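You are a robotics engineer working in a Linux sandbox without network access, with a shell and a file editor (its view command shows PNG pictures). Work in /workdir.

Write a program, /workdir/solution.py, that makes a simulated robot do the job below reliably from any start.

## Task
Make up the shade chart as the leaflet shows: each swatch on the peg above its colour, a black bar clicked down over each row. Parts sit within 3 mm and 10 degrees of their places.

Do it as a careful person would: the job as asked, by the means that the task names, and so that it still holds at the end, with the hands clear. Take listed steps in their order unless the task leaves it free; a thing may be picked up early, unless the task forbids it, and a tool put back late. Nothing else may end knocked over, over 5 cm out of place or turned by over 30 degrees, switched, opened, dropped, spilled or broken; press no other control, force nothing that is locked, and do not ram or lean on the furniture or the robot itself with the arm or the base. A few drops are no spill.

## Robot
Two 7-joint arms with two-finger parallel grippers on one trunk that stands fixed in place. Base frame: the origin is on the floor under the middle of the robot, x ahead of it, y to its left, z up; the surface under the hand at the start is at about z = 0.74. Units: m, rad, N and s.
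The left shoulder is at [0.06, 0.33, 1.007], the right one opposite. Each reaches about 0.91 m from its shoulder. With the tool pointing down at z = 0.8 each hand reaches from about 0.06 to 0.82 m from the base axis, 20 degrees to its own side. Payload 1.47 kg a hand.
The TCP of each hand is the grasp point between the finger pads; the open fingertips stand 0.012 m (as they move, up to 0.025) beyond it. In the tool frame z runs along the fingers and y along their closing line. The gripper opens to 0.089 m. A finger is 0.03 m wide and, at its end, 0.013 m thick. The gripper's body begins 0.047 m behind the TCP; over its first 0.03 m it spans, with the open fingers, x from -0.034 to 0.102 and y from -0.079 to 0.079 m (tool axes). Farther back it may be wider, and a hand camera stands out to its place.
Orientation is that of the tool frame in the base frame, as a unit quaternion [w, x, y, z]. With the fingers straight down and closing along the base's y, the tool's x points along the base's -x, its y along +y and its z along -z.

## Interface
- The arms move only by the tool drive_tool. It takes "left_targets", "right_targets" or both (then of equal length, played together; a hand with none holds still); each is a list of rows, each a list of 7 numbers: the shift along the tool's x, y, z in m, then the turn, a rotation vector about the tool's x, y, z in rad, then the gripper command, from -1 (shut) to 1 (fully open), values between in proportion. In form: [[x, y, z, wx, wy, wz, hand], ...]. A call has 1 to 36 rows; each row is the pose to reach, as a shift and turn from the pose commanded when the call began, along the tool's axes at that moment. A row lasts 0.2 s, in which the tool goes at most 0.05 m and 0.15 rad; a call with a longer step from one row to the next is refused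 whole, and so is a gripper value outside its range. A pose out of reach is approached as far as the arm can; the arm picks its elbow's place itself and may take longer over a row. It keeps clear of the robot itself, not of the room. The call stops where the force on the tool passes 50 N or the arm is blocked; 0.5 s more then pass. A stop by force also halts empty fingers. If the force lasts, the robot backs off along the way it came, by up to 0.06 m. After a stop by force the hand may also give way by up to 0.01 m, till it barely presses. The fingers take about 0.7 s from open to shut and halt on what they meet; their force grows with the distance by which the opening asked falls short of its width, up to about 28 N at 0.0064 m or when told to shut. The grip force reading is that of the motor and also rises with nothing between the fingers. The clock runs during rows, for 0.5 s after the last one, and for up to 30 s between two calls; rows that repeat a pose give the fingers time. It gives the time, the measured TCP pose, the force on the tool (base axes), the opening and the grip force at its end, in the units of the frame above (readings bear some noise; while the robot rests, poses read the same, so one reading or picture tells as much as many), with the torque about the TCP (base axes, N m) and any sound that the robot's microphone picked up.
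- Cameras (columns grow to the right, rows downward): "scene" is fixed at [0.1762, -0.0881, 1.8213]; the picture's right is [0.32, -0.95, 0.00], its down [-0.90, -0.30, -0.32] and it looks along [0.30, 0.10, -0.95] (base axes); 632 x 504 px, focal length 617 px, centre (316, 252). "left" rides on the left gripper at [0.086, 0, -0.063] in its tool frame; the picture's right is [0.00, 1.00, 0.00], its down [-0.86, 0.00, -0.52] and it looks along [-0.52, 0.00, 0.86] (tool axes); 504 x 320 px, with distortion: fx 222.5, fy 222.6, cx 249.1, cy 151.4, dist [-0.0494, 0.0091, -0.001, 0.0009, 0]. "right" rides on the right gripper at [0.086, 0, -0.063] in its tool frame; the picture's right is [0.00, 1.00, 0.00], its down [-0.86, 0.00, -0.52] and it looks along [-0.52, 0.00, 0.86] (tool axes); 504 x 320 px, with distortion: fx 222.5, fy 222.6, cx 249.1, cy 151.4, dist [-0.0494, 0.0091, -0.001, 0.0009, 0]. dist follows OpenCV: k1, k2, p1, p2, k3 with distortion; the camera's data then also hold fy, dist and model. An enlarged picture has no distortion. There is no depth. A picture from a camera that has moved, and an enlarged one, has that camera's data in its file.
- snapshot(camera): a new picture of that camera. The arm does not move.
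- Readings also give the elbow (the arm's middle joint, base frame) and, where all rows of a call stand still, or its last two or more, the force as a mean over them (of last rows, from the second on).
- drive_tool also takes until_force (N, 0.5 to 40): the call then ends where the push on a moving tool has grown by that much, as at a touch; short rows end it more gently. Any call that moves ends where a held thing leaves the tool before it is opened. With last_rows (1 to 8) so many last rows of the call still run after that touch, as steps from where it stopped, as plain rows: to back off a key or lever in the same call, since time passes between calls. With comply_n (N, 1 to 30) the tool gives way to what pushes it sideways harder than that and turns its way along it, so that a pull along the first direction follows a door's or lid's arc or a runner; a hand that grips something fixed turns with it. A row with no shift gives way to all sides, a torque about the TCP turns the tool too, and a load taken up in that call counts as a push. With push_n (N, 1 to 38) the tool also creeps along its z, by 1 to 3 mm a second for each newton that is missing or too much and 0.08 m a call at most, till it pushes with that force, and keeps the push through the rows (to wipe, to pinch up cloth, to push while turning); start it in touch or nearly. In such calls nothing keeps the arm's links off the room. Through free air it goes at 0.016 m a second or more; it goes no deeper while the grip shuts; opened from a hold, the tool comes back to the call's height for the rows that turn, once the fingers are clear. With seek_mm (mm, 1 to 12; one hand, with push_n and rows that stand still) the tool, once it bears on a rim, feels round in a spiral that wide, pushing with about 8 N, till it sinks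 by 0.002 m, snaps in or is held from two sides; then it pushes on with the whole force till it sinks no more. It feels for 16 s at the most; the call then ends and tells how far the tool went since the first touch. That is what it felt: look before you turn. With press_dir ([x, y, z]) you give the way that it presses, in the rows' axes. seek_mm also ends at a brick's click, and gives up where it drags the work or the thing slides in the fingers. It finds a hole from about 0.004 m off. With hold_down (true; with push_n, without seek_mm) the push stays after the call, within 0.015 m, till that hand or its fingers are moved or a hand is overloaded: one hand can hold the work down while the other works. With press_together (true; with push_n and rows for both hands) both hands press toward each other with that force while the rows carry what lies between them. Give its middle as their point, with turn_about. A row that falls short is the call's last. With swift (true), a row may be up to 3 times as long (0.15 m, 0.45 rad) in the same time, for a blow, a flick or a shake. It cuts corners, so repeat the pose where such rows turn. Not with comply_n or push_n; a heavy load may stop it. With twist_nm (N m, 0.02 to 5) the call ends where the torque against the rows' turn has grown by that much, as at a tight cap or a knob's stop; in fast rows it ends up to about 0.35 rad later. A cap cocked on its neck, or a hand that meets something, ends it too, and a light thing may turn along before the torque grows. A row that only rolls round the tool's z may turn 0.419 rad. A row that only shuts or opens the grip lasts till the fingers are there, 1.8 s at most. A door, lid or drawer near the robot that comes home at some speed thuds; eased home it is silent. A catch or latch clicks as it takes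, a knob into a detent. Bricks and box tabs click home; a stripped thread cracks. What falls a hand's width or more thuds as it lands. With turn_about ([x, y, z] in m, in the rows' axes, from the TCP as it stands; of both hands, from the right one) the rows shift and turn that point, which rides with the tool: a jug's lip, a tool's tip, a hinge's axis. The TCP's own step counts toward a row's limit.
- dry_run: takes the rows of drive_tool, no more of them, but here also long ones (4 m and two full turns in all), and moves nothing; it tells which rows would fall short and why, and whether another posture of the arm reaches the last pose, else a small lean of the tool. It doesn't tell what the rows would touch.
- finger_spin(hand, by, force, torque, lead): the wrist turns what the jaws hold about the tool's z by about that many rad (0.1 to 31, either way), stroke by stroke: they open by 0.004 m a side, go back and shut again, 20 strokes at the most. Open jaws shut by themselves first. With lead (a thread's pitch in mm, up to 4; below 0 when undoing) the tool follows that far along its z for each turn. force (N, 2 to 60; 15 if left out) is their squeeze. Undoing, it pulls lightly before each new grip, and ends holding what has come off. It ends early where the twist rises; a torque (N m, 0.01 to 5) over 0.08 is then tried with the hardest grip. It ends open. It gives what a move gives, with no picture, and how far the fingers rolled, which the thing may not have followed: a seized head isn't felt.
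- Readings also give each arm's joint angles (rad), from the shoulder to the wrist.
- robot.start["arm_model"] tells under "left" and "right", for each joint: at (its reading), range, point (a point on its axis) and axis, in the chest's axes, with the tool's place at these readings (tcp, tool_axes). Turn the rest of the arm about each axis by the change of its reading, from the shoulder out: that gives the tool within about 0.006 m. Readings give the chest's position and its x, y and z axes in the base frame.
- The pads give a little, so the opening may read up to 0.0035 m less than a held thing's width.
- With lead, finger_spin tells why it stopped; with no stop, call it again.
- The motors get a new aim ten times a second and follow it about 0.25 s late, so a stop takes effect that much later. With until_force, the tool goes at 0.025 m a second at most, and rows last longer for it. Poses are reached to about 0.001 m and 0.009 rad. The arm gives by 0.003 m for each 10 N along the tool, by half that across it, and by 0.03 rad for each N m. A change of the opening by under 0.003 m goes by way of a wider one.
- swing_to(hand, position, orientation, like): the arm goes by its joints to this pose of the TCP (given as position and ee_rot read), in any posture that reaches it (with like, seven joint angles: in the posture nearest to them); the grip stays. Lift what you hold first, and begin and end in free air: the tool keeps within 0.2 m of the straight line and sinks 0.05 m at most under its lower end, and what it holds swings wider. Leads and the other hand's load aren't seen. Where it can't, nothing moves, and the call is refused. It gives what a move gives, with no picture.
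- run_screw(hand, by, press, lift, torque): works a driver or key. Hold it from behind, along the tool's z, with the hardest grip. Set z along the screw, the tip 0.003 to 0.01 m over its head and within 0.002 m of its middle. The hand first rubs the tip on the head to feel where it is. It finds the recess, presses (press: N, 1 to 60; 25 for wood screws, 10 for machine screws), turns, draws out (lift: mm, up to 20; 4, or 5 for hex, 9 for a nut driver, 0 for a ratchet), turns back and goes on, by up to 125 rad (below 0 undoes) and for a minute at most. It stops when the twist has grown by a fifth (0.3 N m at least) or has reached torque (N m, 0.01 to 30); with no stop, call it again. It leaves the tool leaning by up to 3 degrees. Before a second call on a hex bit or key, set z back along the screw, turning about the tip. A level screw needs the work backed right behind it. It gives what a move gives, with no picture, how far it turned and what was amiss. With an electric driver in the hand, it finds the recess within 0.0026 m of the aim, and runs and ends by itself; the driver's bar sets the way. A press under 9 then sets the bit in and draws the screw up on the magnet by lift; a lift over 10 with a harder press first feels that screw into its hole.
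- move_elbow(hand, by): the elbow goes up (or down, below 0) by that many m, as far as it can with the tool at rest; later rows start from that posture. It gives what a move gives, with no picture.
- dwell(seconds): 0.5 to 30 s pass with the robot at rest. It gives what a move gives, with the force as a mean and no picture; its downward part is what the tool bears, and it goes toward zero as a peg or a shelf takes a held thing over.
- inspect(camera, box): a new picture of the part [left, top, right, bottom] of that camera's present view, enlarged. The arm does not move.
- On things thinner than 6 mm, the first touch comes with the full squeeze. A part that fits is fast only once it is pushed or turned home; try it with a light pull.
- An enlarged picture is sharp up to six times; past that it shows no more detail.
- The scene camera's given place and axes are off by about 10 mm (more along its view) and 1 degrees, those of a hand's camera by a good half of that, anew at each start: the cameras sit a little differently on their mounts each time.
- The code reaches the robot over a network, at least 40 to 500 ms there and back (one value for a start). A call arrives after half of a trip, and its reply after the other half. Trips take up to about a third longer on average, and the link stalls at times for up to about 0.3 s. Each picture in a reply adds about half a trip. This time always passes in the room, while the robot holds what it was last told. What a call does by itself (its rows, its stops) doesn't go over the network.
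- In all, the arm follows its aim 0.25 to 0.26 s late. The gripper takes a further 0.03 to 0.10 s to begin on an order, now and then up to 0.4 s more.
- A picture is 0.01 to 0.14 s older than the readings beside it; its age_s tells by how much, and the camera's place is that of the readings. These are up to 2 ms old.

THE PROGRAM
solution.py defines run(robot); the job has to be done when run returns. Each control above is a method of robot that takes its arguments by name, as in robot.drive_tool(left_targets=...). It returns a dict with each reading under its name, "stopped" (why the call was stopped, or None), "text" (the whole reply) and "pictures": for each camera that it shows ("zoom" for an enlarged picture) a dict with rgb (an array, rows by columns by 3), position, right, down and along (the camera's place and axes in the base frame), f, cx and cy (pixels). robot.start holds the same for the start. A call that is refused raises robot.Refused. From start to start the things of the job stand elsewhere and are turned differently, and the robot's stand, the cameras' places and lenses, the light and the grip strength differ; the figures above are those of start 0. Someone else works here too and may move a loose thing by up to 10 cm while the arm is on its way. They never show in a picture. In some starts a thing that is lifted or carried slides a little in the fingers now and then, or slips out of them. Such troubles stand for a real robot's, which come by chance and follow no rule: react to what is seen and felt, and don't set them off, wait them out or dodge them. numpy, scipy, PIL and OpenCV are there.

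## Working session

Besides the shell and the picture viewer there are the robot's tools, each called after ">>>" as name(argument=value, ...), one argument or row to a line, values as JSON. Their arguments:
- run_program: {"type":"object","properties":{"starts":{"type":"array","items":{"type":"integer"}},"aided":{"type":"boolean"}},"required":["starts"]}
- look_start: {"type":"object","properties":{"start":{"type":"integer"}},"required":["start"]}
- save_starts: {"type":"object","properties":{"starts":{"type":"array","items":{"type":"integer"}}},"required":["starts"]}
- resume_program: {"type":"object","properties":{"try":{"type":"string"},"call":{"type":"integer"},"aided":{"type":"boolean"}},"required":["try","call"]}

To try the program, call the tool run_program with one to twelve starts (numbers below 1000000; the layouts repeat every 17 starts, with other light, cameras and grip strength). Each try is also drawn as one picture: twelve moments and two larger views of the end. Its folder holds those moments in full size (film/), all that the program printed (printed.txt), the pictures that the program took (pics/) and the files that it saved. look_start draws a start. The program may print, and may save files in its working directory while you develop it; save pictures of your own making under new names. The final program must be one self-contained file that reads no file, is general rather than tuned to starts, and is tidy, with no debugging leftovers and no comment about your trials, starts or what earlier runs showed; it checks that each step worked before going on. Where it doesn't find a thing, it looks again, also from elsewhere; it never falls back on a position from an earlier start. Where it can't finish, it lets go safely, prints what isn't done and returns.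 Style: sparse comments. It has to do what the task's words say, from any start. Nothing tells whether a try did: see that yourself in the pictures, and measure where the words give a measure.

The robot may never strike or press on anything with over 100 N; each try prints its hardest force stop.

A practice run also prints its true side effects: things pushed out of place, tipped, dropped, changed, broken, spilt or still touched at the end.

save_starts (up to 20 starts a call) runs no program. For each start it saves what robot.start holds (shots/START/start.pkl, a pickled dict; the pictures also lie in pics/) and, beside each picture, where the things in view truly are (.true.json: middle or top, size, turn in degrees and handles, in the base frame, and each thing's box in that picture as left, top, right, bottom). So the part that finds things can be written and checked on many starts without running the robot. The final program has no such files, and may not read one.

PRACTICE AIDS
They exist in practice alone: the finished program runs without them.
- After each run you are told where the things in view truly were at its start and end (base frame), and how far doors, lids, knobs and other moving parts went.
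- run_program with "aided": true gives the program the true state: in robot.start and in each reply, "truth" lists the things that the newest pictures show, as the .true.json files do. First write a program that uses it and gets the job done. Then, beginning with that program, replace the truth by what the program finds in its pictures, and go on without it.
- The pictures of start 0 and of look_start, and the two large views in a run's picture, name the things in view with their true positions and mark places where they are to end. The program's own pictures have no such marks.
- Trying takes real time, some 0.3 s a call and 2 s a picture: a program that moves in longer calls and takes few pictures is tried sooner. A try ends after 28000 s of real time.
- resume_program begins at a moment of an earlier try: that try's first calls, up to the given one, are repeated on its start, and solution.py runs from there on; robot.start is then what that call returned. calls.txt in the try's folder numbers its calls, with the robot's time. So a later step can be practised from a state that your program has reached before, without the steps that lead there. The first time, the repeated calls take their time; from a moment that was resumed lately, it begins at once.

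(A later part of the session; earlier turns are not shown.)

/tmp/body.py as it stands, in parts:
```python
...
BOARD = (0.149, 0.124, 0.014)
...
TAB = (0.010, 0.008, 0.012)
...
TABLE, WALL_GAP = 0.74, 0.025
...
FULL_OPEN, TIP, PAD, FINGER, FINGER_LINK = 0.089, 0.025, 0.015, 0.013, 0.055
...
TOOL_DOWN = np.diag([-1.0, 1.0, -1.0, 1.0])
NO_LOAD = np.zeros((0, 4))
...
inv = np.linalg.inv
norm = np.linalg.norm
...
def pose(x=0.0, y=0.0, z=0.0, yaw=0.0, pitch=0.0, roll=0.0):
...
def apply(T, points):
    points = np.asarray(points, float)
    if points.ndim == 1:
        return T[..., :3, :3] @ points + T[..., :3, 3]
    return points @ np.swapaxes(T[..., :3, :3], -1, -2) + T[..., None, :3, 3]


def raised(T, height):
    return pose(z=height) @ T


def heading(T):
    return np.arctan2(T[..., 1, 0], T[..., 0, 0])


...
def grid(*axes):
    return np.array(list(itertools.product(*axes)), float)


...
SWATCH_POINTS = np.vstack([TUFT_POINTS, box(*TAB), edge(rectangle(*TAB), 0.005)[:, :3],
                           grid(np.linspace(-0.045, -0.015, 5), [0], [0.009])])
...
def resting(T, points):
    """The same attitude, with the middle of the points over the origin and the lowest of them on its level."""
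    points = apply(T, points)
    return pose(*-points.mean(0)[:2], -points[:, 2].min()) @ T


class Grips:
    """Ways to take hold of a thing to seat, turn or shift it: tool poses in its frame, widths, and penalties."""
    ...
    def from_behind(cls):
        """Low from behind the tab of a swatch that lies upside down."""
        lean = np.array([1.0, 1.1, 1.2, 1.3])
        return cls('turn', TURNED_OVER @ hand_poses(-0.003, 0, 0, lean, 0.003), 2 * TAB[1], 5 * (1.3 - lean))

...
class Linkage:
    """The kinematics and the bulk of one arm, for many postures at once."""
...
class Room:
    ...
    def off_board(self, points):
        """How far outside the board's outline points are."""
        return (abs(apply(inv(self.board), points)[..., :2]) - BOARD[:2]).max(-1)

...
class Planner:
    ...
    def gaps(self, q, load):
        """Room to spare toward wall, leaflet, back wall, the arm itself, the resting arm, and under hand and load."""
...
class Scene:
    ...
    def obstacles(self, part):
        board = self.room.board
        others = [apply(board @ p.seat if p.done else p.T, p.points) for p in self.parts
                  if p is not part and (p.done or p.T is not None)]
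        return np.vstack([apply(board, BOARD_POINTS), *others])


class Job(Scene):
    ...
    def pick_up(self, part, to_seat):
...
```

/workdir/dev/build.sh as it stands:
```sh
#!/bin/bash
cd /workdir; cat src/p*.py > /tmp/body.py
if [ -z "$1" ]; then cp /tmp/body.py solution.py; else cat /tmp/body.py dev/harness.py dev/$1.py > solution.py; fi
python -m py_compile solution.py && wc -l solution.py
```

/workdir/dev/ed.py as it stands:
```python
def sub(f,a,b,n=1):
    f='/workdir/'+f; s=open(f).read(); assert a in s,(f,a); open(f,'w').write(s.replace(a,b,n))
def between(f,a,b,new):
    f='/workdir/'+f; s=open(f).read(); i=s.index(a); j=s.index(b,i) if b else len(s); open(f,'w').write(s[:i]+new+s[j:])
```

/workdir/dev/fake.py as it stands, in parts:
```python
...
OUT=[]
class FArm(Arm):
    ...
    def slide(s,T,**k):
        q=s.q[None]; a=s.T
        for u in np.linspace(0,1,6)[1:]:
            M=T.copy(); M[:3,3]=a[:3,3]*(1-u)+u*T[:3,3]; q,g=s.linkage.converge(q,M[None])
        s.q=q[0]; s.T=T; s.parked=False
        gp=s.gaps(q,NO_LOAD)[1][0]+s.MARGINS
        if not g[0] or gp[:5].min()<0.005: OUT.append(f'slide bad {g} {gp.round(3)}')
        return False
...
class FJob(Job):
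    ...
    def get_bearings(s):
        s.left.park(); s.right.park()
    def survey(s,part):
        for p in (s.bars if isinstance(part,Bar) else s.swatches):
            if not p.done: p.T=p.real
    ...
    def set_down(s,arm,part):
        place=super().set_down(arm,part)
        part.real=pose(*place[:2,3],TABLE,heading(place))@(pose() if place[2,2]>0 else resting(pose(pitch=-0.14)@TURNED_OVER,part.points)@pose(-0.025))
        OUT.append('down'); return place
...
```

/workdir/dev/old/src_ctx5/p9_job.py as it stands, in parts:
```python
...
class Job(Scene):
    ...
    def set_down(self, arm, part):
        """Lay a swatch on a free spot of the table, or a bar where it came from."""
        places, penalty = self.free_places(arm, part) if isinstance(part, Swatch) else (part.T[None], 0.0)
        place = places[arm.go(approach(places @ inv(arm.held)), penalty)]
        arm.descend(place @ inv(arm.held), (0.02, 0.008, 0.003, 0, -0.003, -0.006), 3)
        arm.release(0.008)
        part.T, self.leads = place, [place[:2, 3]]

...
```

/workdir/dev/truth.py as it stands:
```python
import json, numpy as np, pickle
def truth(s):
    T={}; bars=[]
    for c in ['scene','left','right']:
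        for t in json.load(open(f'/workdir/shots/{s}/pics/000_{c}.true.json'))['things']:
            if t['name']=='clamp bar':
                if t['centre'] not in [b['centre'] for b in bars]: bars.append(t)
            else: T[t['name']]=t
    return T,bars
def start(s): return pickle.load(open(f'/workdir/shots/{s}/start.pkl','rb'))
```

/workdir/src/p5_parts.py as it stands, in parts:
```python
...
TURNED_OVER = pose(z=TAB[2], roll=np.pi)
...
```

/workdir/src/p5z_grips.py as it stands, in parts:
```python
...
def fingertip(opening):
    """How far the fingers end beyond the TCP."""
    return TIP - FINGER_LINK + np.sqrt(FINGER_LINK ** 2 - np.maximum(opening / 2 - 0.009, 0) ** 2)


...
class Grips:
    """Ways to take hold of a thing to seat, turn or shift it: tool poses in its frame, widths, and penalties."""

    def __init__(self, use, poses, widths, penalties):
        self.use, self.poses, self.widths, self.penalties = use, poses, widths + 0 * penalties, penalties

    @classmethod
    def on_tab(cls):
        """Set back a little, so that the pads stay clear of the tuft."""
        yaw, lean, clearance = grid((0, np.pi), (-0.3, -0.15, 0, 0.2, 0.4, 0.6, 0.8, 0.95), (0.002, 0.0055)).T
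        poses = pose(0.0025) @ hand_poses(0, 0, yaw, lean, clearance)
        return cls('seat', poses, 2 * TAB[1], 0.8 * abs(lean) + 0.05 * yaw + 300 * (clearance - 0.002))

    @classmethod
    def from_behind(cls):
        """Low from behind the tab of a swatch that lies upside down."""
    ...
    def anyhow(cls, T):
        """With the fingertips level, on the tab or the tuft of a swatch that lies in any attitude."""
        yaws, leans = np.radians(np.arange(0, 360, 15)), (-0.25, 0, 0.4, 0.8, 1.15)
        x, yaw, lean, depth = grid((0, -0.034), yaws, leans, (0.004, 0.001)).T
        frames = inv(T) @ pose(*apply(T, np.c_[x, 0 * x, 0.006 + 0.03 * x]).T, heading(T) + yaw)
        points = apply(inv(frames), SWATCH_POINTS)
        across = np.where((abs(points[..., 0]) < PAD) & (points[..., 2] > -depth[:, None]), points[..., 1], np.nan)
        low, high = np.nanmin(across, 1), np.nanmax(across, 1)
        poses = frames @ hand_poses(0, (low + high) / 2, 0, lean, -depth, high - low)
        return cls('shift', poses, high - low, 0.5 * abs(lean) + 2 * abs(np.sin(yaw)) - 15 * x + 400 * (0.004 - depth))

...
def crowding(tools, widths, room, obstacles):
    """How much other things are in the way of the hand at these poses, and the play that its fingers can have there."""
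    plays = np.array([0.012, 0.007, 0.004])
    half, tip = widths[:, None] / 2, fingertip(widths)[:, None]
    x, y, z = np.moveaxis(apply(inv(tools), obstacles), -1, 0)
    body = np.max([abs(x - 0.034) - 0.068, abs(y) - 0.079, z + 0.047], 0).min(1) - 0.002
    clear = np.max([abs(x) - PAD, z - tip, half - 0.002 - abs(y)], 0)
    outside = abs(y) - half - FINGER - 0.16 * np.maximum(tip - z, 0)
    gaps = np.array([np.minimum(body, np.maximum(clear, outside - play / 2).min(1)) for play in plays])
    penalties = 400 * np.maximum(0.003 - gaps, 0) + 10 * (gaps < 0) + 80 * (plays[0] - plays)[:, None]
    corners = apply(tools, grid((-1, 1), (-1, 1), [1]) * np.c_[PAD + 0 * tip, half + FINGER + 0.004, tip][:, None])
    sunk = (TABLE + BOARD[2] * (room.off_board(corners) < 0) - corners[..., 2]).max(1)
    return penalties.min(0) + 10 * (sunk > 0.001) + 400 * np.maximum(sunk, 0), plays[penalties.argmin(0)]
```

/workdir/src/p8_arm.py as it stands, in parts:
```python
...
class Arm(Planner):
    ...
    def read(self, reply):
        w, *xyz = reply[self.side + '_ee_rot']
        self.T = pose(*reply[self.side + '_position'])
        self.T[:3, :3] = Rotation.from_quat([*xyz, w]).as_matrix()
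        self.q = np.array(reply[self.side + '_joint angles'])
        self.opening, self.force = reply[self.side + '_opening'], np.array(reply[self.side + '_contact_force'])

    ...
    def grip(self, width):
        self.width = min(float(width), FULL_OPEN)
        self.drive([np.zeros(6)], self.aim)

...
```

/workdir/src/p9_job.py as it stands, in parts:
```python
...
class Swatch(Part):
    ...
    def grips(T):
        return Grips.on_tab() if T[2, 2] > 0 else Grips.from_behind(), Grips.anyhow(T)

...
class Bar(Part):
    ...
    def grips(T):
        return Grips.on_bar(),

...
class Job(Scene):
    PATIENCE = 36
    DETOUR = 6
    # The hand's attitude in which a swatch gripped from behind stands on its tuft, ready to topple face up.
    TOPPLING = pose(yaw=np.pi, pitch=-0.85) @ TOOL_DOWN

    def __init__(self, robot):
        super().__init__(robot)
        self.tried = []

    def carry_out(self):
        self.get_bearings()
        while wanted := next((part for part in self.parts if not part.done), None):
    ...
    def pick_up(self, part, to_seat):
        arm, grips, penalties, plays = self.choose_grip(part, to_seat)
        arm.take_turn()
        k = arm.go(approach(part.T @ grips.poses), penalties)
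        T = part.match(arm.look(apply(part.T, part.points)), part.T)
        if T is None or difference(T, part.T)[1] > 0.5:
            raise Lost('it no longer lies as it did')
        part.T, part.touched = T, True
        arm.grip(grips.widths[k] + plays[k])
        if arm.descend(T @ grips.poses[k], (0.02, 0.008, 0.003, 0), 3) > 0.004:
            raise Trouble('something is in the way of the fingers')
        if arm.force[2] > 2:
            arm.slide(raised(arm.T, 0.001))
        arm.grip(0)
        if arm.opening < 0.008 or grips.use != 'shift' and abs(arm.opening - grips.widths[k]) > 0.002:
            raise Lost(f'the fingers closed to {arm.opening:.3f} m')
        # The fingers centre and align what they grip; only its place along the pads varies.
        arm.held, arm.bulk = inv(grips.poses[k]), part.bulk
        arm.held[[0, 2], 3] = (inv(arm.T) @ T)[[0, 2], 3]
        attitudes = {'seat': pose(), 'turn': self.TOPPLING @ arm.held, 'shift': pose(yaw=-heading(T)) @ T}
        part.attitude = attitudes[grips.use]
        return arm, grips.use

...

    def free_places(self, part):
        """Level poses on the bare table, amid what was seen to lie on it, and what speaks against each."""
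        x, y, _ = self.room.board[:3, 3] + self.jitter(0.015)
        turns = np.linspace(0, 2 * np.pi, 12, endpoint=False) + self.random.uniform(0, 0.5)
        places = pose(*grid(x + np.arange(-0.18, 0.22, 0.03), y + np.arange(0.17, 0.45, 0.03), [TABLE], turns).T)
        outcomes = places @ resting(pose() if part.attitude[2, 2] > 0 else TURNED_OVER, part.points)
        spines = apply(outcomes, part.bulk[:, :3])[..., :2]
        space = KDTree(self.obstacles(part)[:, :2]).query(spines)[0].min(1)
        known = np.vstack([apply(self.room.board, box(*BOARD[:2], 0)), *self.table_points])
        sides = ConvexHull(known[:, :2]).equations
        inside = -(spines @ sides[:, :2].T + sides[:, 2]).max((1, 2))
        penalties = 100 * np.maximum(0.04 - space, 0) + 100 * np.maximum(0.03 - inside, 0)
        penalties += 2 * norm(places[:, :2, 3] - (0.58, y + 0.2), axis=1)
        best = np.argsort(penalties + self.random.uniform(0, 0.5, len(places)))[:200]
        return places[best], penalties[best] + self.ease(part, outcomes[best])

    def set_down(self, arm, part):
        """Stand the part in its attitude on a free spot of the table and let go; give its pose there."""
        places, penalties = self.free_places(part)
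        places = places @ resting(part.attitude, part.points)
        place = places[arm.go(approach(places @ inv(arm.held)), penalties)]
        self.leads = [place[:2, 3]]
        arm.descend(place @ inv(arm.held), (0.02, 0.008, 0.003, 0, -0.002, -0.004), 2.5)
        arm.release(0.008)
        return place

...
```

```bash
cd /workdir; export OPENBLAS_NUM_THREADS=1; grep -n "TUFT_POINTS" -B2 -A6 src/p5_parts.py | head -60; cat > dev/x3.py <<'E'
import sys
__name__='x'
exec(open('/workdir/dev/fake.py').read())
def descend(s,T,h,f):
    if s.perch is None: s.perch=s.T
    s.force=np.zeros(3); s.slide(raised(T,0.02)); s.slide(T); s.heard='snap snap'; return 0
FArm.descend=descend
rnd=np.random.default_rng(int(sys.argv[1]))
for trial in range(int(sys.argv[2])):
    k=int(rnd.integers(17)); j=FJob(k,0,trial); j.get_bearings(); j.survey(j.swatches[0]); n=int(rnd.integers(12))
    for p in j.swatches[:n]: p.done=True
    part=j.swatches[n]; B=j.room.board
    for _ in range(200):
        xy=apply(B,(rnd.uniform(-.17,.17),rnd.uniform(0,.4),0))[:2]
        T=pose(*xy,TABLE+BOARD[2]*(j.room.off_board(np.r_[xy,0.75])<0),rnd.uniform(0,7))@resting(pose(pitch=-0.14)@TURNED_OVER,part.points)
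        if cdist(apply(T,part.points)[:,:2],j.obstacles(part)[:,:2]).min()>0.004: break
    part.T=T; OUT.clear(); t0=time.time()
    try:
        arm,use=j.pick_up(part,True)
    except Trouble as e:
        print(k,'pick failed',e); continue
    info=[]
    P0=arm.postures
    def postures(ch,load=NO_LOAD):
        r=P0(ch,load)
        if len(ch)>=150 and len(load): info.append(int(np.isfinite(r[1]).sum()))
        return r
    arm.postures=postures
    n0=arm.n
    try: j.set_down(arm,part); res='ok'
    except Trouble as e: res='FAIL '+str(e)+str(arm.q)+str(arm.gaps(arm.q[None],arm.load)[1])
    print(k,arm.side,use,T[:2,3],'%.0f'%np.degrees(heading(T)),info,arm.n-n0,res,OUT,'%.0fs'%(time.time()-t0),flush=True)
E
cd dev; (python x3.py 1 20 > /tmp/a1 & python x3.py 2 20 > /tmp/a2; wait); cat /tmp/a1 /tmp/a2
```

```text
3-
4-
5:TUFT_POINTS = np.array([(x, width * np.cos(a), 0.0047 + depth * np.sin(a))
6-                        for x, width, depth in zip(*TUFT) for a in np.linspace(0, 2 * np.pi, 12, endpoint=False)])
7-TAB_FACES = [np.vstack([edge(rectangle(*TAB[:2], z), 0.002), edge(rectangle(*SLOT, z), 0.0013, ANY, 1.5)])
8-             for z in (0, TAB[2])]
9-SWATCH_DOUBT = (0.003, 0.003, 0.005, 0.1, 0.15, 0.15)
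10-TURNED_OVER = pose(z=TAB[2], roll=np.pi)
11-
12-
13-def swatch_model(eye):
14:    tuft = silhouette(TUFT_POINTS, eye, 0.003, ANY, 0.6)
15-    return np.vstack([TAB_FACES[int(eye[2] > 0)], tuft[tuft[:, 0] < -0.016]])
16-
17-
18-def swatch_guesses(picture, centre, half):
19-    """Poses near a point at which the picture shows a dark slot in a tab with something like a tuft beside it."""
20-    step = 0.0013
8 right shift [0.6841 0.0666] -28 [44] 2 ok ['s7R-shift:7.4', 'down'] 6s
4 left turn [0.5778 0.1215] 54 [0] 0 FAIL the left arm cannot get there[ 0.1065  1.194  -0.3286  0.9177  1.0979  1.9832 -2.4287][[0.0465 0.1522 0.2737 0.3399 0.52   0.049  0.01  ]] ['s5L-turn:0.0'] 5s
6 left turn [0.5128 0.2065] 33 [83] 1 ok ['s5L-turn:0.6', 'down'] 5s
12 left turn [0.5892 0.1464] 111 [0] 0 FAIL the left arm cannot get there[ 0.1199  0.4769 -0.2194  2.1947  1.6701  1.1632 -2.6073][[0.018  0.1431 0.3567 0.1975 0.5147 0.049  0.01  ]] ['s12L-turn:0.2'] 5s
12 right turn [ 0.4991 -0.0912] -103 [0] 0 FAIL the right arm cannot get there[-0.7661  0.4262  0.8177  2.4114  1.4586  0.8267 -2.6559][[ 0.5511  0.2307  0.4304  0.1471  0.399   0.049  -0.    ]] ['s2R-turn:0.3'] 6s
13 left shift [0.6532 0.0957] -58 [192] 1 ok ['s11L-shift:7.0', 'down'] 5s
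0 left turn [0.3582 0.1521] -71 [0] 0 FAIL the left arm cannot get there[ 1.1749  0.8625 -0.4061  1.5459 -0.1808  1.8407  2.6716][[0.0871 0.2245 0.4032 0.2469 0.2112 0.0385 0.01  ]] ['s2L-turn:0.4'] 5s
7 left shift [0.6089 0.4135] 60 [191] 1 ok ['s11L-shift:7.0', 'down'] 5s
0 left turn [0.6331 0.05  ] -124 [59] 2 ok ['s6L-turn:1.6', 'down'] 6s
15 left shift [0.6285 0.2597] -28 [152] 1 ok ['s1L-shift:7.3', 'down'] 6s
7 left shift [0.4216 0.3355] 25 [194] 1 ok ['s11L-shift:7.1', 'down'] 6s
13 right turn [0.4833 0.1844] 153 [0] 0 FAIL the right arm cannot get there[ 1.0988  1.0982  0.3436  1.1328 -1.3901  1.6292  2.2705][[0.125  0.3242 0.5837 0.3497 0.0304 0.049  0.01  ]] ['s10R-turn:0.0'] 7s
0 left shift [0.5897 0.0733] -12 [188] 1 ok ['s9L-shift:7.0', 'down'] 6s
5 right turn [ 0.7051 -0.4357] 98 [0] 0 FAIL the right arm cannot get there[ 0.0059  0.9785  0.3699  1.3607 -1.4373  1.5583  2.3362][[0.5675 0.0278 0.2113 0.3335 0.4146 0.0489 0.01  ]] ['s8R-turn:0.1'] 6s
2 right turn [0.5245 0.2142] -177 [0] 0 FAIL the right arm cannot get there[ 1.0394  0.788   0.1413  1.6569 -1.7115  1.0292  2.3535][[0.242  0.2493 0.4931 0.305  0.0494 0.0489 0.01  ]] ['s4R-turn:0.1'] 6s
3 left shift [0.4946 0.2534] 30 [195] 1 ok ['s8L-shift:7.5', 'down'] 4s
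14 left turn [0.5043 0.1972] -121 [0] 0 FAIL the left arm cannot get there[ 1.3596  0.6044 -0.5568  2.105  -0.8735  1.1533  2.5017][[0.1031 0.0794 0.2799 0.2486 0.2699 0.0468 0.01  ]] ['s10L-turn:0.0'] 5s
5 right shift [ 0.5422 -0.268 ] 31 [90] 1 ok ['s12R-shift:7.0', 'down'] 6s
1 right shift [ 0.792  -0.2933] 75 [1] 1 ok ['s6R-shift:7.3', 'down'] 6s
15 left shift [0.7146 0.1312] -82 [199] 1 ok ['s5L-shift:7.0', 'down'] 6s
14 left shift [0.3695 0.2557] 37 [117] 1 ok ['s4L-shift:7.1', 'down'] 5s
5 right turn [ 0.6501 -0.3463] -134 [0] 0 FAIL the right arm cannot get there[-0.9199  0.5858  0.575   2.128   1.5232  0.7776 -2.5962][[0.7451 0.0954 0.3143 0.2075 0.4616 0.0489 0.01  ]] ['s8R-turn:0.0'] 5s
4 left shift [0.6502 0.2577] -49 [158] 1 ok ['s2L-shift:8.1', 'down'] 5s
16 left shift [0.6278 0.0837] -82 [94] 2 ok ['s4L-shift:9.0', 'down'] 5s
11 left turn [0.5632 0.0814] -122 [72] 2 ok ['s2L-turn:1.5', 'down'] 6s
8 left turn [0.6949 0.2431] -114 [0] 0 FAIL the left arm cannot get there[ 0.809   0.9473 -0.3787  1.4414 -0.9177  1.2093  2.2392][[0.1231 0.1899 0.3716 0.3265 0.3467 0.0489 0.01  ]] ['s11L-turn:0.0'] 6s
1 right turn [ 0.6407 -0.2837] 136 [0] 0 FAIL the right arm cannot get there[ 0.2808  0.5097  0.2062  2.1387 -1.7024  1.1371  2.5803][[0.5461 0.2433 0.4219 0.2439 0.2966 0.0385 0.01  ]] ['s10R-turn:0.2'] 6s
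13 left shift [ 0.5558 -0.0351] 15 [188] 1 ok ['s7L-shift:7.5', 'down'] 5s
8 left shift [0.7338 0.2575] -25 [185] 1 ok ['s9L-shift:7.0', 'down'] 5s
7 left shift [0.6792 0.2276] -53 [195] 1 ok ['s5L-shift:7.2', 'down'] 6s
13 left turn [0.5339 0.0109] 73 [73] 1 ok ['s5L-turn:2.4', 'down'] 7s
13 left turn [0.4754 0.0933] -164 [0] 0 FAIL the left arm cannot get there[ 1.8441  0.4149 -0.8477  2.4972 -1.55    0.8122  2.7585][[0.1108 0.3349 0.5908 0.1868 0.2323 0.049  0.01  ]] ['s8L-turn:0.0'] 7s
10 left shift [0.6442 0.3235] -59 [192] 1 ok ['s8L-shift:7.0', 'down'] 7s
0 left shift [0.5767 0.1206] 27 [182] 1 ok ['s7L-shift:7.0', 'down'] 5s
9 left shift [0.751  0.1311] 17 [98] 1 ok ['s3L-shift:7.1', 'down'] 5s
13 left shift [0.4642 0.0057] 84 [186] 1 ok ['s4L-shift:9.1', 'down'] 5s
13 left turn [0.5614 0.1842] 114 [73] 1 ok ['s6L-turn:0.8', 'down'] 6s
11 left shift [0.6557 0.2131] 26 [186] 1 ok ['s11L-shift:7.0', 'down'] 6s
14 left shift [0.5661 0.2415] 21 [106] 1 ok ['s3L-shift:7.0', 'down'] 6s
13 right turn [0.6501 0.0653] 179 [21] 1 ok ['s12R-turn:1.8/p4', 'down'] 7s
```

```bash
cd /workdir; export OPENBLAS_NUM_THREADS=1; cat > dev/x4.py <<'E'
from load import *
g=Grips.from_behind()
for k in range(4):
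    held=inv(g.poses[k])
    for lean in (-0.85,-0.8,-0.75,-0.7):
        top=pose(yaw=np.pi,pitch=lean)@TOOL_DOWN
        att=top@held; place=resting(att,SWATCH_POINTS); tool=place@inv(held)
        H=apply(tool,Linkage.HAND[:,:3])[:,2]-Linkage.HAND[:,3]
        tips=apply(tool,Linkage.TIPS[:,:3])[:,2]-Linkage.TIPS[:,3]
        print(k,lean,'swatch x axis',att[:3,0],'z axis',att[:3,2],'hand clearance',H.min().round(4),H.argmin(),'tips',tips.min().round(4), 'wrist',H[-3:])
E
cd dev; python x4.py; cd ..; grep -h -A8 "picked .* turn" runs/02[0-6]*/debug.txt | grep "picked\|TROUBLE\|descend" | cut -c1-130
```

```text
0 -0.85 swatch x axis [ 0.2756 -0.      0.9613] z axis [-0.9613 -0.      0.2756] hand clearance 0.0123 12 tips 0.0312 wrist [0.107  0.1433 0.1796]
0 -0.8 swatch x axis [ 0.2272 -0.      0.9738] z axis [-0.9738 -0.      0.2272] hand clearance 0.0194 12 tips 0.0327 wrist [0.1144 0.1527 0.191 ]
0 -0.75 swatch x axis [ 0.1782 -0.      0.984 ] z axis [-0.984  -0.      0.1782] hand clearance 0.0265 12 tips 0.0342 wrist [0.1213 0.1616 0.2018]
0 -0.7 swatch x axis [ 0.1288 -0.      0.9917] z axis [-0.9917 -0.      0.1288] hand clearance 0.0334 12 tips 0.0355 wrist [0.1279 0.1699 0.212 ]
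1 -0.85 swatch x axis [ 0.3702 -0.      0.929 ] z axis [-0.929  -0.      0.3702] hand clearance 0.011 12 tips 0.0299 wrist [0.1057 0.142  0.1783]
1 -0.8 swatch x axis [ 0.3233 -0.      0.9463] z axis [-0.9463 -0.      0.3233] hand clearance 0.0184 12 tips 0.0317 wrist [0.1133 0.1517 0.19  ]
1 -0.75 swatch x axis [ 0.2756 -0.      0.9613] z axis [-0.9613 -0.      0.2756] hand clearance 0.0258 12 tips 0.0334 wrist [0.1206 0.1608 0.2011]
1 -0.7 swatch x axis [ 0.2272 -0.      0.9738] z axis [-0.9738 -0.      0.2272] hand clearance 0.033 12 tips 0.035 wrist [0.1274 0.1694 0.2115]
2 -0.85 swatch x axis [ 0.4611 -0.      0.8874] z axis [-0.8874 -0.      0.4611] hand clearance 0.0092 12 tips 0.0281 wrist [0.1039 0.1402 0.1765]
2 -0.8 swatch x axis [ 0.4161 -0.      0.9093] z axis [-0.9093 -0.      0.4161] hand clearance 0.0169 12 tips 0.0302 wrist [0.1118 0.1501 0.1884]
2 -0.75 swatch x axis [ 0.3702 -0.      0.929 ] z axis [-0.929  -0.      0.3702] hand clearance 0.0245 12 tips 0.0321 wrist [0.1193 0.1595 0.1998]
2 -0.7 swatch x axis [ 0.3233 -0.      0.9463] z axis [-0.9463 -0.      0.3233] hand clearance 0.0319 12 tips 0.034 wrist [0.1264 0.1684 0.2105]
3 -0.85 swatch x axis [ 0.5474 -0.      0.8369] z axis [-0.8369 -0.      0.5474] hand clearance 0.0069 12 tips 0.0258 wrist [0.1016 0.1379 0.1742]
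3 -0.8 swatch x axis [ 0.5048 -0.      0.8632] z axis [-0.8632 -0.      0.5048] hand clearance 0.0149 12 tips 0.0281 wrist [0.1098 0.1481 0.1864]
3 -0.75 swatch x axis [ 0.4611 -0.      0.8874] z axis [-0.8874 -0.      0.4611] hand clearance 0.0227 12 tips 0.0304 wrist [0.1175 0.1578 0.198 ]
3 -0.7 swatch x axis [ 0.4161 -0.      0.9093] z axis [-0.9093 -0.      0.4161] hand clearance 0.0304 12 tips 0.0325 wrist [0.1248 0.1669 0.209 ]
[94 p32] picked left turn opening 0.0159 held [-19.3   0.   24. ] lean 61 cam side -0.5
[107 p32]   descend set_down to 0.9 F [ 0.  -0.5  0.5] off [-0.3 -0. ] 
[139 p43] picked left turn opening 0.0161 held [-7.9 -0.  18.4] lean 57 cam side -0.5
[152 p43]   descend set_down to -0.7 F [0.8 0.8 0.2] off [-0.2  0.4] 
[348 p97] picked left turn opening 0.0161 held [-19.3   0.   24.1] lean 67 cam side -0.4
[361 p97]   descend set_down to -0.0 F [0.8 0.8 0.1] off [ 0.1 -0.4] 
[398 p110] picked left turn opening 0.0162 held [-7.6 -0.  18.2] lean 57 cam side -0.5
[411 p110]   descend set_down to -0.2 F [-0.2  0.9  0.4] off [ 0.3 -0.2] 
[51 p18] picked left turn opening 0.0162 held [-18.7   0.   23.5] lean 69 cam side -0.4
[66 p18]   descend set_down to -1.2 F [ 0.3 -0.4  0.7] off [-0.4  0.9] 
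[101 p30] picked left turn opening 0.0162 held [-8.1 -0.  19.1] lean 63 cam side -0.4
[113 p30]   descend set_down to 1.0 F [-0.2 -0.2  0.6] off [ 0.2 -0.6] 
[217 p60] picked right turn opening 0.016 held [-7.6 -0.  18.9] lean 63 cam side -0.4
[228 p60]   descend set_down to -0.1 F [ 0.2  0.1 -0.1] off [0.3 1.1] 
[421 p117] picked right turn opening 0.0163 held [-19.2   0.   23.6] lean 68 cam side -0.4
[435 p117]   descend set_down to -1.2 F [ 0.6 -0.3 -0.4] off [-0.2  0.3] 
[477 p130] picked right turn opening 0.0162 held [-7.8 -0.  18. ] lean 57 cam side -0.5
[489 p130]   descend set_down to 0.3 F [ 0.8  0.3 -0.3] off [ 0.2 -0. ] 
[479 p124] picked right turn opening 0.0164 held [-7.9 -0.  18.6] lean 63 cam side -0.4
[493 p124]   descend descend to 0.9 F [0.4 0.4 1. ] off [ 1.  -0.4] 
[369 p104] picked left turn opening 0.016 held [-8.6 -0.  18.2] lean 55 cam side -0.5
[375 p104] TROUBLE in set_down Lost forced
[670 p170] picked left turn opening 0.0161 held [-7.2 -0.  19.7] lean 68 cam side -0.3
[672 p170] TROUBLE in set_down NoWay the left arm cannot get there
[674 p170] TROUBLE in set_down NoWay the left arm cannot get there
[678 p170]   descend descend to -96.3 F [ 0.4 -0.6  1.1] off [-0.5  0.2] 
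[706 p179] picked left turn opening 0.0161 held [-8.7 -0.  17.8] lean 57 cam side -0.5
[714 p179] TROUBLE in set_down Lost forced
[740 p188] picked left turn opening 0.0159 held [-8.2 -0.  17.9] lean 57 cam side -0.5
[752 p188]   descend descend to 0.5 F [0.1 0.1 0.2] off [ 0. -0.] 
[90 p33] picked left turn opening 0.0158 held [-7.  -0.  19.2] lean 68 cam side -0.3
[92 p33] TROUBLE in set_down NoWay the left arm cannot get there
[94 p33] TROUBLE in set_down NoWay the left arm cannot get there
[98 p33]   descend descend to -110.8 F [-0.3  0.2  1.3] off [1.1 0.6] heard: thud
[134 p45] picked left turn opening 0.0158 held [-7.8 -0.  19.2] lean 62 cam side -0.4
[146 p45]   descend descend to 1.4 F [ 0.2 -0.1  0.9] off [0.6 0.1] heard: thud
[214 p64] picked left turn opening 0.016 held [-8.1 -0.  18.4] lean 57 cam side -0.5
[222 p64] TROUBLE in set_down Lost forced
[259 p77] picked right turn opening 0.0162 held [-7.2 -0.  18.8] lean 63 cam side -0.4
[271 p77]   descend descend to 1.3 F [-0.5 -0.4  1.1] off [1. 0.] 
[602 p165] picked right turn opening 0.0161 held [-6.7 -0.  19.5] lean 68 cam side -0.3
[604 p165] TROUBLE in set_down NoWay the right arm cannot get there
[606 p165] TROUBLE in set_down NoWay the right arm cannot get there
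[610 p165]   descend descend to -95.3 F [-0.2 -0.1  0.4] off [0.  0.3] 
[681 p188] picked left turn opening 0.0162 held [-9.8 -0.  17.6] lean 51 cam side -0.5
[694 p188]   descend descend to -0.3 F [0.  0.6 0.6] off [0.2 0.5] 
```

```bash
cd /workdir; export OPENBLAS_NUM_THREADS=1; cat > dev/x5.py <<'E'
from ed import *
sub('src/p9_job.py', "pose(yaw=np.pi, pitch=-0.85)", "pose(yaw=np.pi, pitch=-0.8)")
sub('src/p9_job.py', """            arm.slide(raised(arm.T, 0.001))
        arm.grip(0)
""", """            arm.slide(raised(arm.T, 0.001))
        for width in [*np.arange(grips.widths[k], 0.017, -0.008), 0]:
            arm.grip(width)
""")
between('src/p5z_grips.py', "        return cls('shift'", "\n    @classmethod", '''        # A grip is poor where the fingertips barely catch the ends of that width.
        along, across, deep = np.moveaxis(apply(inv(poses), SWATCH_POINTS), -1, 0)
        caught = (abs(along) < PAD - 0.001) & (deep < fingertip(high - low)[:, None] - 0.0025)
        missed = high - low - np.where(caught, across, -1).max(1) + np.where(caught, across, 1).min(1)
        return cls('shift', poses, high - low, 0.5 * abs(lean) + 2 * abs(np.sin(yaw)) - 15 * x + 400 * abs(missed))
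''')
sub('src/p5z_grips.py', "half - 0.002 - abs(y)]", "np.minimum(half, TAB[1]) - 0.002 - abs(y)]")
E
cd dev; python x5.py; cat > x6.py <<'E'
from load import *
yaws, leans = np.radians(np.arange(0, 360, 15)), (-0.25, 0, 0.4, 0.8, 1.15)
G=grid((0, -0.034), yaws, leans, (0.004, 0.001))
for T in (pose(0.5,0,TABLE), pose(0.5,0,TABLE)@resting(pose(pitch=-0.14)@TURNED_OVER,SWATCH_POINTS), pose(0.5,0,TABLE)@resting(pose(roll=1.57),SWATCH_POINTS)):
    g=Grips.anyhow(T)
    for x in (0,-0.034):
        for yaw in (0,15,30,45,60,75,90):
            s=(G[:,0]==x)&(abs(G[:,1]-np.radians(yaw))<1e-6)
            print(x,yaw,'w',(g.widths[s]*1000).round()[::4],'pen',g.penalties[s].round(1))
    print()
E
python x6.py
```

```text
0 0 w [16. 16. 16.] pen [0.1 0.1 0.  0.  0.2 0.2 0.4 0.4 0.6 0.6]
0 15 w [21. 21. 21.] pen [0.6 0.6 0.5 0.5 0.7 1.5 1.2 2.  1.9 1.9]
0 30 w [32. 32. 32.] pen [4.3 3.8 1.  3.7 4.4 4.4 4.6 4.6 6.3 5.8]
0 45 w [35. 35. 35.] pen [1.9 5.1 1.4 2.5 5.6 5.2 5.8 5.4 6.  6.3]
0 60 w [53. 53. 53.] pen [ 2.2  8.9  1.7  2.7 12.8 12.5 13.  12.7 13.7 13.4]
0 75 w [67. 67. 67.] pen [ 4.  12.5  1.9  6.6  8.4 19.8  8.6 20.   9.5 20.7]
0 90 w [66. 66. 66.] pen [ 4.6  9.4  2.   6.6  4.6 16.2  4.8  7.   2.6 16.6]
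-0.034 0 w [27. 27. 27.] pen [  2.1   6.    0.5   1.9   6.1  11.4  11.6 811.6   7.6  11.8]
-0.034 15 w [28. 28. 28.] pen [  2.5   7.    1.    2.3   6.9  12.2   7.1 812.4   6.3  12.6]
-0.034 30 w [32. 32. 32.] pen [ 3.  10.9  1.5  3.8  3.6 14.7  9.2 10.9  2.7  5.8]
-0.034 45 w [44. 44. 44.] pen [ 2.9  4.4  1.9  3.5  8.9 11.4 10.1 15.5  2.8  7.1]
-0.034 60 w [62. 62. 62.] pen [ 3.2  7.1  2.2  4.3 10.8 13.5  7.1 17.9  6.9  7.8]
-0.034 75 w [67. 67. 67.] pen [2.8 7.5 2.4 4.8 4.4 9.5 5.2 5.2 4.8 9.8]
-0.034 90 w [66. 66. 66.] pen [ 2.6  7.2  2.5  5.   2.7  5.2  2.9  7.5  3.1 10.4]

0 0 w [16. 16. 16.] pen [  0.1   0.1   0.    0.    0.2 806.6   0.4 806.8   0.6   0.6]
0 15 w [21. 21. 21.] pen [0.6 0.6 0.5 0.5 8.9 8.9 9.1 9.1 3.1 3.1]
0 30 w [31. 31. 31.] pen [ 4.2  3.7  4.   3.6  4.2 13.3 14.  13.5  8.6  8.2]
0 45 w [35. 35. 35.] pen [ 1.8  5.   1.7  2.4  5.4 15.2  5.6 15.4 11.4 11.1]
0 60 w [51. 51. 51.] pen [ 8.1  7.9  2.6  7.8 12.2 11.3 12.4 11.5 15.8 14.9]
0 75 w [61. 61. 61.] pen [13.   9.1  6.3  8.5 12.8 12.8 13.  22.3 14.8 14.8]
0 90 w [60. 60. 60.] pen [ 6.9 13.3  6.7  8.6 13.5  8.9  7.1 16.9 13.9  9.2]
-0.034 0 w [27. 27. 27.] pen [  2.1   6.    0.5   1.9   6.1 811.4 811.6 811.6   4.5   7.6]
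-0.034 15 w [27. 27. 27.] pen [  2.4   7.    1.    1.7   7.8 812.2  10.6 812.4   4.8   7. ]
-0.034 30 w [32. 32. 32.] pen [ 2.2  5.7  1.9  2.9  3.5 12.2  4.3 14.4  2.1  2.2]
-0.034 45 w [44. 44. 44.] pen [ 4.7  7.8  3.6  4.5  8.6 16.9  7.8  8.5  3.9  6.4]
-0.034 60 w [63. 63. 63.] pen [ 4.3  8.1 10.3 12.6 14.9 13.7 15.1 21.   7.5  7.3]
-0.034 75 w [68. 68. 68.] pen [5.9 8.6 4.3 7.4 9.8 8.  5.6 8.9 4.8 8.4]
-0.034 90 w [67. 67. 67.] pen [4.9 8.  4.8 7.9 5.  8.1 5.9 8.3 6.1 8.5]

0 0 w [12. 12. 12.] pen [0.2 0.2 0.  0.1 0.3 5.1 0.5 5.3 0.7 0.7]
0 15 w [17. 17. 17.] pen [0.6 0.8 0.5 0.6 0.8 0.8 1.  6.7 3.3 3.3]
0 30 w [21. 21. 21.] pen [1.1 1.2 1.  1.1 2.6 1.3 1.5 7.2 5.7 5.7]
0 45 w [31. 31. 31.] pen [ 4.9  4.9  1.4  1.6  2.3  3.   5.2  5.2 11.  11. ]
0 60 w [48. 48. 48.] pen [ 7.6  7.7  7.5  7.6  2.4  2.4  8.4 11.9 12.1 12.1]
0 75 w [66. 66. 66.] pen [ 4.2  4.2  1.9  1.9  4.4  4.4  9.   9.2 16.9 21.3]
0 90 w [66. 66. 66.] pen [2.1 2.1 2.  2.  2.2 2.2 2.4 2.4 2.6 2.6]
-0.034 0 w [10. 10. 10.] pen [1.  1.4 0.5 1.  1.4 1.5 1.7 3.1 1.9 3.1]
-0.034 15 w [14. 14. 14.] pen [1.6 2.4 1.  1.5 3.3 3.6 2.6 4.4 3.1 4.4]
-0.034 30 w [24. 24. 24.] pen [1.7 5.6 2.6 2.9 4.1 8.5 5.8 9.3 3.6 2.6]
-0.034 45 w [37. 37. 37.] pen [ 3.4  2.2  1.9  2.   7.1  7.3 10.  10.7  2.8  4.2]
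-0.034 60 w [59. 59. 59.] pen [ 3.2  4.1  4.   4.   7.6  9.6  8.  13.4  7.4  7.6]
-0.034 75 w [66. 66. 66.] pen [2.6 2.6 2.4 2.4 2.7 4.8 5.  5.  5.3 9.7]
-0.034 90 w [66. 66. 66.] pen [2.6 2.6 2.5 2.5 2.7 2.7 2.9 2.9 3.1 3.1]
```

```bash
cd /workdir; export OPENBLAS_NUM_THREADS=1; python - <<'E'
import sys; sys.path.insert(0,'dev')
from ed import *
sub('dev/fake.py', "        s.force=np.zeros(3); s.slide(raised(T,0.02))", "        if s.perch is None: s.perch=s.T\n        s.force=np.zeros(3); s.slide(raised(T,0.02))")
E
cd dev; (python x3.py 1 25 > /tmp/a1 & python x3.py 2 25 > /tmp/a2; wait); cat /tmp/a1 /tmp/a2 | cut -c1-150
```

```text
8 left shift [0.6841 0.0666] -28 [169] 1 ok ['s7L-shift:7.4/p7', 'down'] 3s
4 left turn [0.5778 0.1215] 54 [57] 2 ok ['s5L-turn:0.0', 'down'] 3s
6 left turn [0.5128 0.2065] 33 [97] 1 ok ['s5L-turn:0.6', 'down'] 3s
12 left turn [0.5892 0.1464] 111 [81] 1 ok ['s12L-turn:0.2', 'down'] 3s
12 right turn [ 0.4991 -0.0912] -103 [42] 2 ok ['s2R-turn:0.3', 'down'] 3s
13 left shift [0.6532 0.0957] -58 [191] 1 ok ['s11L-shift:7.0', 'down'] 3s
0 left turn [0.3582 0.1521] -71 [74] 2 ok ['s2L-turn:0.4', 'down'] 3s
7 left shift [0.6089 0.4135] 60 [194] 1 ok ['s11L-shift:7.0', 'down'] 3s
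0 left turn [0.6331 0.05  ] -124 [69] 2 ok ['s6L-turn:1.6', 'down'] 3s
15 left shift [0.6285 0.2597] -28 [177] 1 ok ['s1L-shift:7.1', 'down'] 3s
7 left shift [0.4216 0.3355] 25 [194] 1 ok ['s11L-shift:7.1', 'down'] 3s
13 right turn [0.4833 0.1844] 153 [37] 1 ok ['s10R-turn:0.0', 'down'] 3s
0 left shift [0.5897 0.0733] -12 [188] 1 ok ['s9L-shift:7.0', 'down'] 3s
5 right turn [ 0.7051 -0.4357] 98 [34] 2 ok ['s8R-turn:0.1', 'down'] 3s
2 right turn [0.5245 0.2142] -177 [26] 1 ok ['s4R-turn:0.1', 'down'] 3s
3 left shift [0.4946 0.2534] 30 [195] 1 ok ['s8L-shift:7.5', 'down'] 3s
14 left turn [0.5043 0.1972] -121 [59] 2 ok ['s10L-turn:0.0', 'down'] 3s
5 right shift [ 0.5422 -0.268 ] 31 [90] 1 ok ['s12R-shift:7.0', 'down'] 3s
1 right shift [ 0.792  -0.2933] 75 [1] 1 ok ['s6R-shift:7.3', 'down'] 3s
15 left shift [0.7146 0.1312] -82 [199] 1 ok ['s5L-shift:7.0', 'down'] 3s
10 left shift [0.5889 0.1357] 17 [193] 1 ok ['s7L-shift:7.0', 'down'] 6s
16 left turn [0.6257 0.2379] 144 [76] 1 ok ['s3L-turn:0.6', 'down'] 8s
14 left turn [0.2754 0.1248] 30 [68] 2 ok ['s8L-turn:0.6', 'down'] 7s
13 left turn [0.6714 0.2092] -107 [72] 2 ok ['s4L-turn:0.0', 'down'] 8s
7 left turn [0.4789 0.2068] 51 [79] 1 ok ['s5L-turn:0.0', 'down'] 7s
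14 left shift [0.3695 0.2557] 37 [116] 1 ok ['s4L-shift:7.1', 'down'] 2s
5 right turn [ 0.6501 -0.3463] -134 [25] 2 ok ['s8R-turn:0.0', 'down'] 3s
4 left shift [0.6502 0.2577] -49 [153] 1 ok ['s2L-shift:8.3', 'down'] 3s
16 left shift [0.6278 0.0837] -82 [169] 1 ok ['s4L-shift:9.9', 'down'] 3s
11 left turn [0.5632 0.0814] -122 [77] 2 ok ['s2L-turn:1.5', 'down'] 3s
8 left turn [0.6949 0.2431] -114 [79] 2 ok ['s11L-turn:0.0', 'down'] 3s
1 right turn [ 0.6407 -0.2837] 136 [28] 2 ok ['s10R-turn:0.2', 'down'] 3s
13 left shift [ 0.5558 -0.0351] 15 [188] 1 ok ['s7L-shift:7.5', 'down'] 3s
8 left shift [0.7338 0.2575] -25 [185] 1 ok ['s9L-shift:7.0', 'down'] 3s
7 left shift [0.6792 0.2276] -53 [195] 1 ok ['s5L-shift:7.2', 'down'] 3s
13 left turn [0.5339 0.0109] 73 [79] 1 ok ['s5L-turn:2.4', 'down'] 3s
13 left turn [0.4754 0.0933] -164 [75] 2 ok ['s8L-turn:0.0', 'down'] 3s
10 left shift [0.6442 0.3235] -59 [192] 1 ok ['s8L-shift:7.0', 'down'] 3s
0 left shift [0.5767 0.1206] 27 [182] 1 ok ['s7L-shift:7.0', 'down'] 3s
9 left shift [0.751  0.1311] 17 [98] 1 ok ['s3L-shift:7.1', 'down'] 3s
13 left shift [0.4642 0.0057] 84 [186] 1 ok ['s4L-shift:11.9', 'down'] 3s
13 left turn [0.5614 0.1842] 114 [78] 1 ok ['s6L-turn:0.8', 'down'] 3s
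11 left shift [0.6557 0.2131] 26 [186] 1 ok ['s11L-shift:7.0', 'down'] 3s
14 left shift [0.5661 0.2415] 21 [106] 1 ok ['s3L-shift:7.0', 'down'] 3s
13 right turn [0.6501 0.0653] 179 [25] 1 ok ['s12R-turn:1.8/p4', 'down'] 5s
10 left shift [0.7587 0.172 ] -42 [192] 1 ok ['s10L-shift:7.1', 'down'] 7s
7 left shift [0.6861 0.2645] 28 [194] 1 ok ['s5L-shift:7.1', 'down'] 7s
13 left turn [0.6825 0.0161] 103 [70] 2 ok ['s1L-turn:1.7/p4', 'down'] 8s
3 left turn [0.5143 0.3016] 35 [80] 1 ok ['s6L-turn:1.0', 'down'] 7s
12 left turn [0.4762 0.1789] 22 [77] 2 ok ['s6L-turn:0.6', 'down'] 7s
```

```bash
cd /workdir; export OPENBLAS_NUM_THREADS=1; python - <<'E'
import sys; sys.path.insert(0,'dev')
from ed import *
sub('src/p9_job.py', "def free_places(self, part):", "def free_places(self, arm, part):")
sub('src/p9_job.py', "self.free_places(part)", "self.free_places(arm, part)")
sub('src/p9_job.py', """        penalties += 2 * norm(places[:, :2, 3] - (0.58, y + 0.2), axis=1)
""", """        reach, aside = cdist([arm.linkage.shoulder[:2], (0.58, y + 0.2)], places[:, :2, 3])
        penalties += 25 * np.maximum(reach - 0.65, 0) + 2 * aside
""")
E
cd dev; (python x3.py 1 20 > /tmp/a1 & python x3.py 3 20 > /tmp/a2; wait); cat /tmp/a1 /tmp/a2 | grep "right\|FAIL\|fail" | cut -c1-150; cd ..; dev/build.sh e11
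```

```text
12 right turn [ 0.4991 -0.0912] -103 [48] 1 ok ['s2R-turn:0.3', 'down'] 10s
13 right turn [0.4833 0.1844] 153 [34] 1 ok ['s10R-turn:0.0', 'down'] 7s
5 right turn [ 0.7051 -0.4357] 98 [27] 2 ok ['s8R-turn:0.1', 'down'] 8s
2 right turn [0.5245 0.2142] -177 [25] 1 ok ['s4R-turn:0.1', 'down'] 9s
5 right shift [ 0.5422 -0.268 ] 31 [190] 1 ok ['s12R-shift:7.0', 'down'] 7s
1 right shift [ 0.792  -0.2933] 75 [30] 1 ok ['s6R-shift:7.3', 'down'] 7s
15 right turn [ 0.5084 -0.0863] -95 [31] 2 ok ['s1R-turn:0.1', 'down'] 10s
5 right turn [ 0.7078 -0.4704] -110 [30] 2 ok ['s7R-turn:0.0', 'down'] 8s
1 right shift [ 0.6827 -0.3524] 27 [33] 1 ok ['s4R-shift:7.0', 'down'] 8s
13 right shift [0.6211 0.069 ] 5 [137] 1 ok ['s1R-shift:7.1', 'down'] 7s
1 right shift [ 0.8209 -0.2386] 10 [57] 1 ok ['s5R-shift:7.2', 'down'] 8s
1645 solution.py
```

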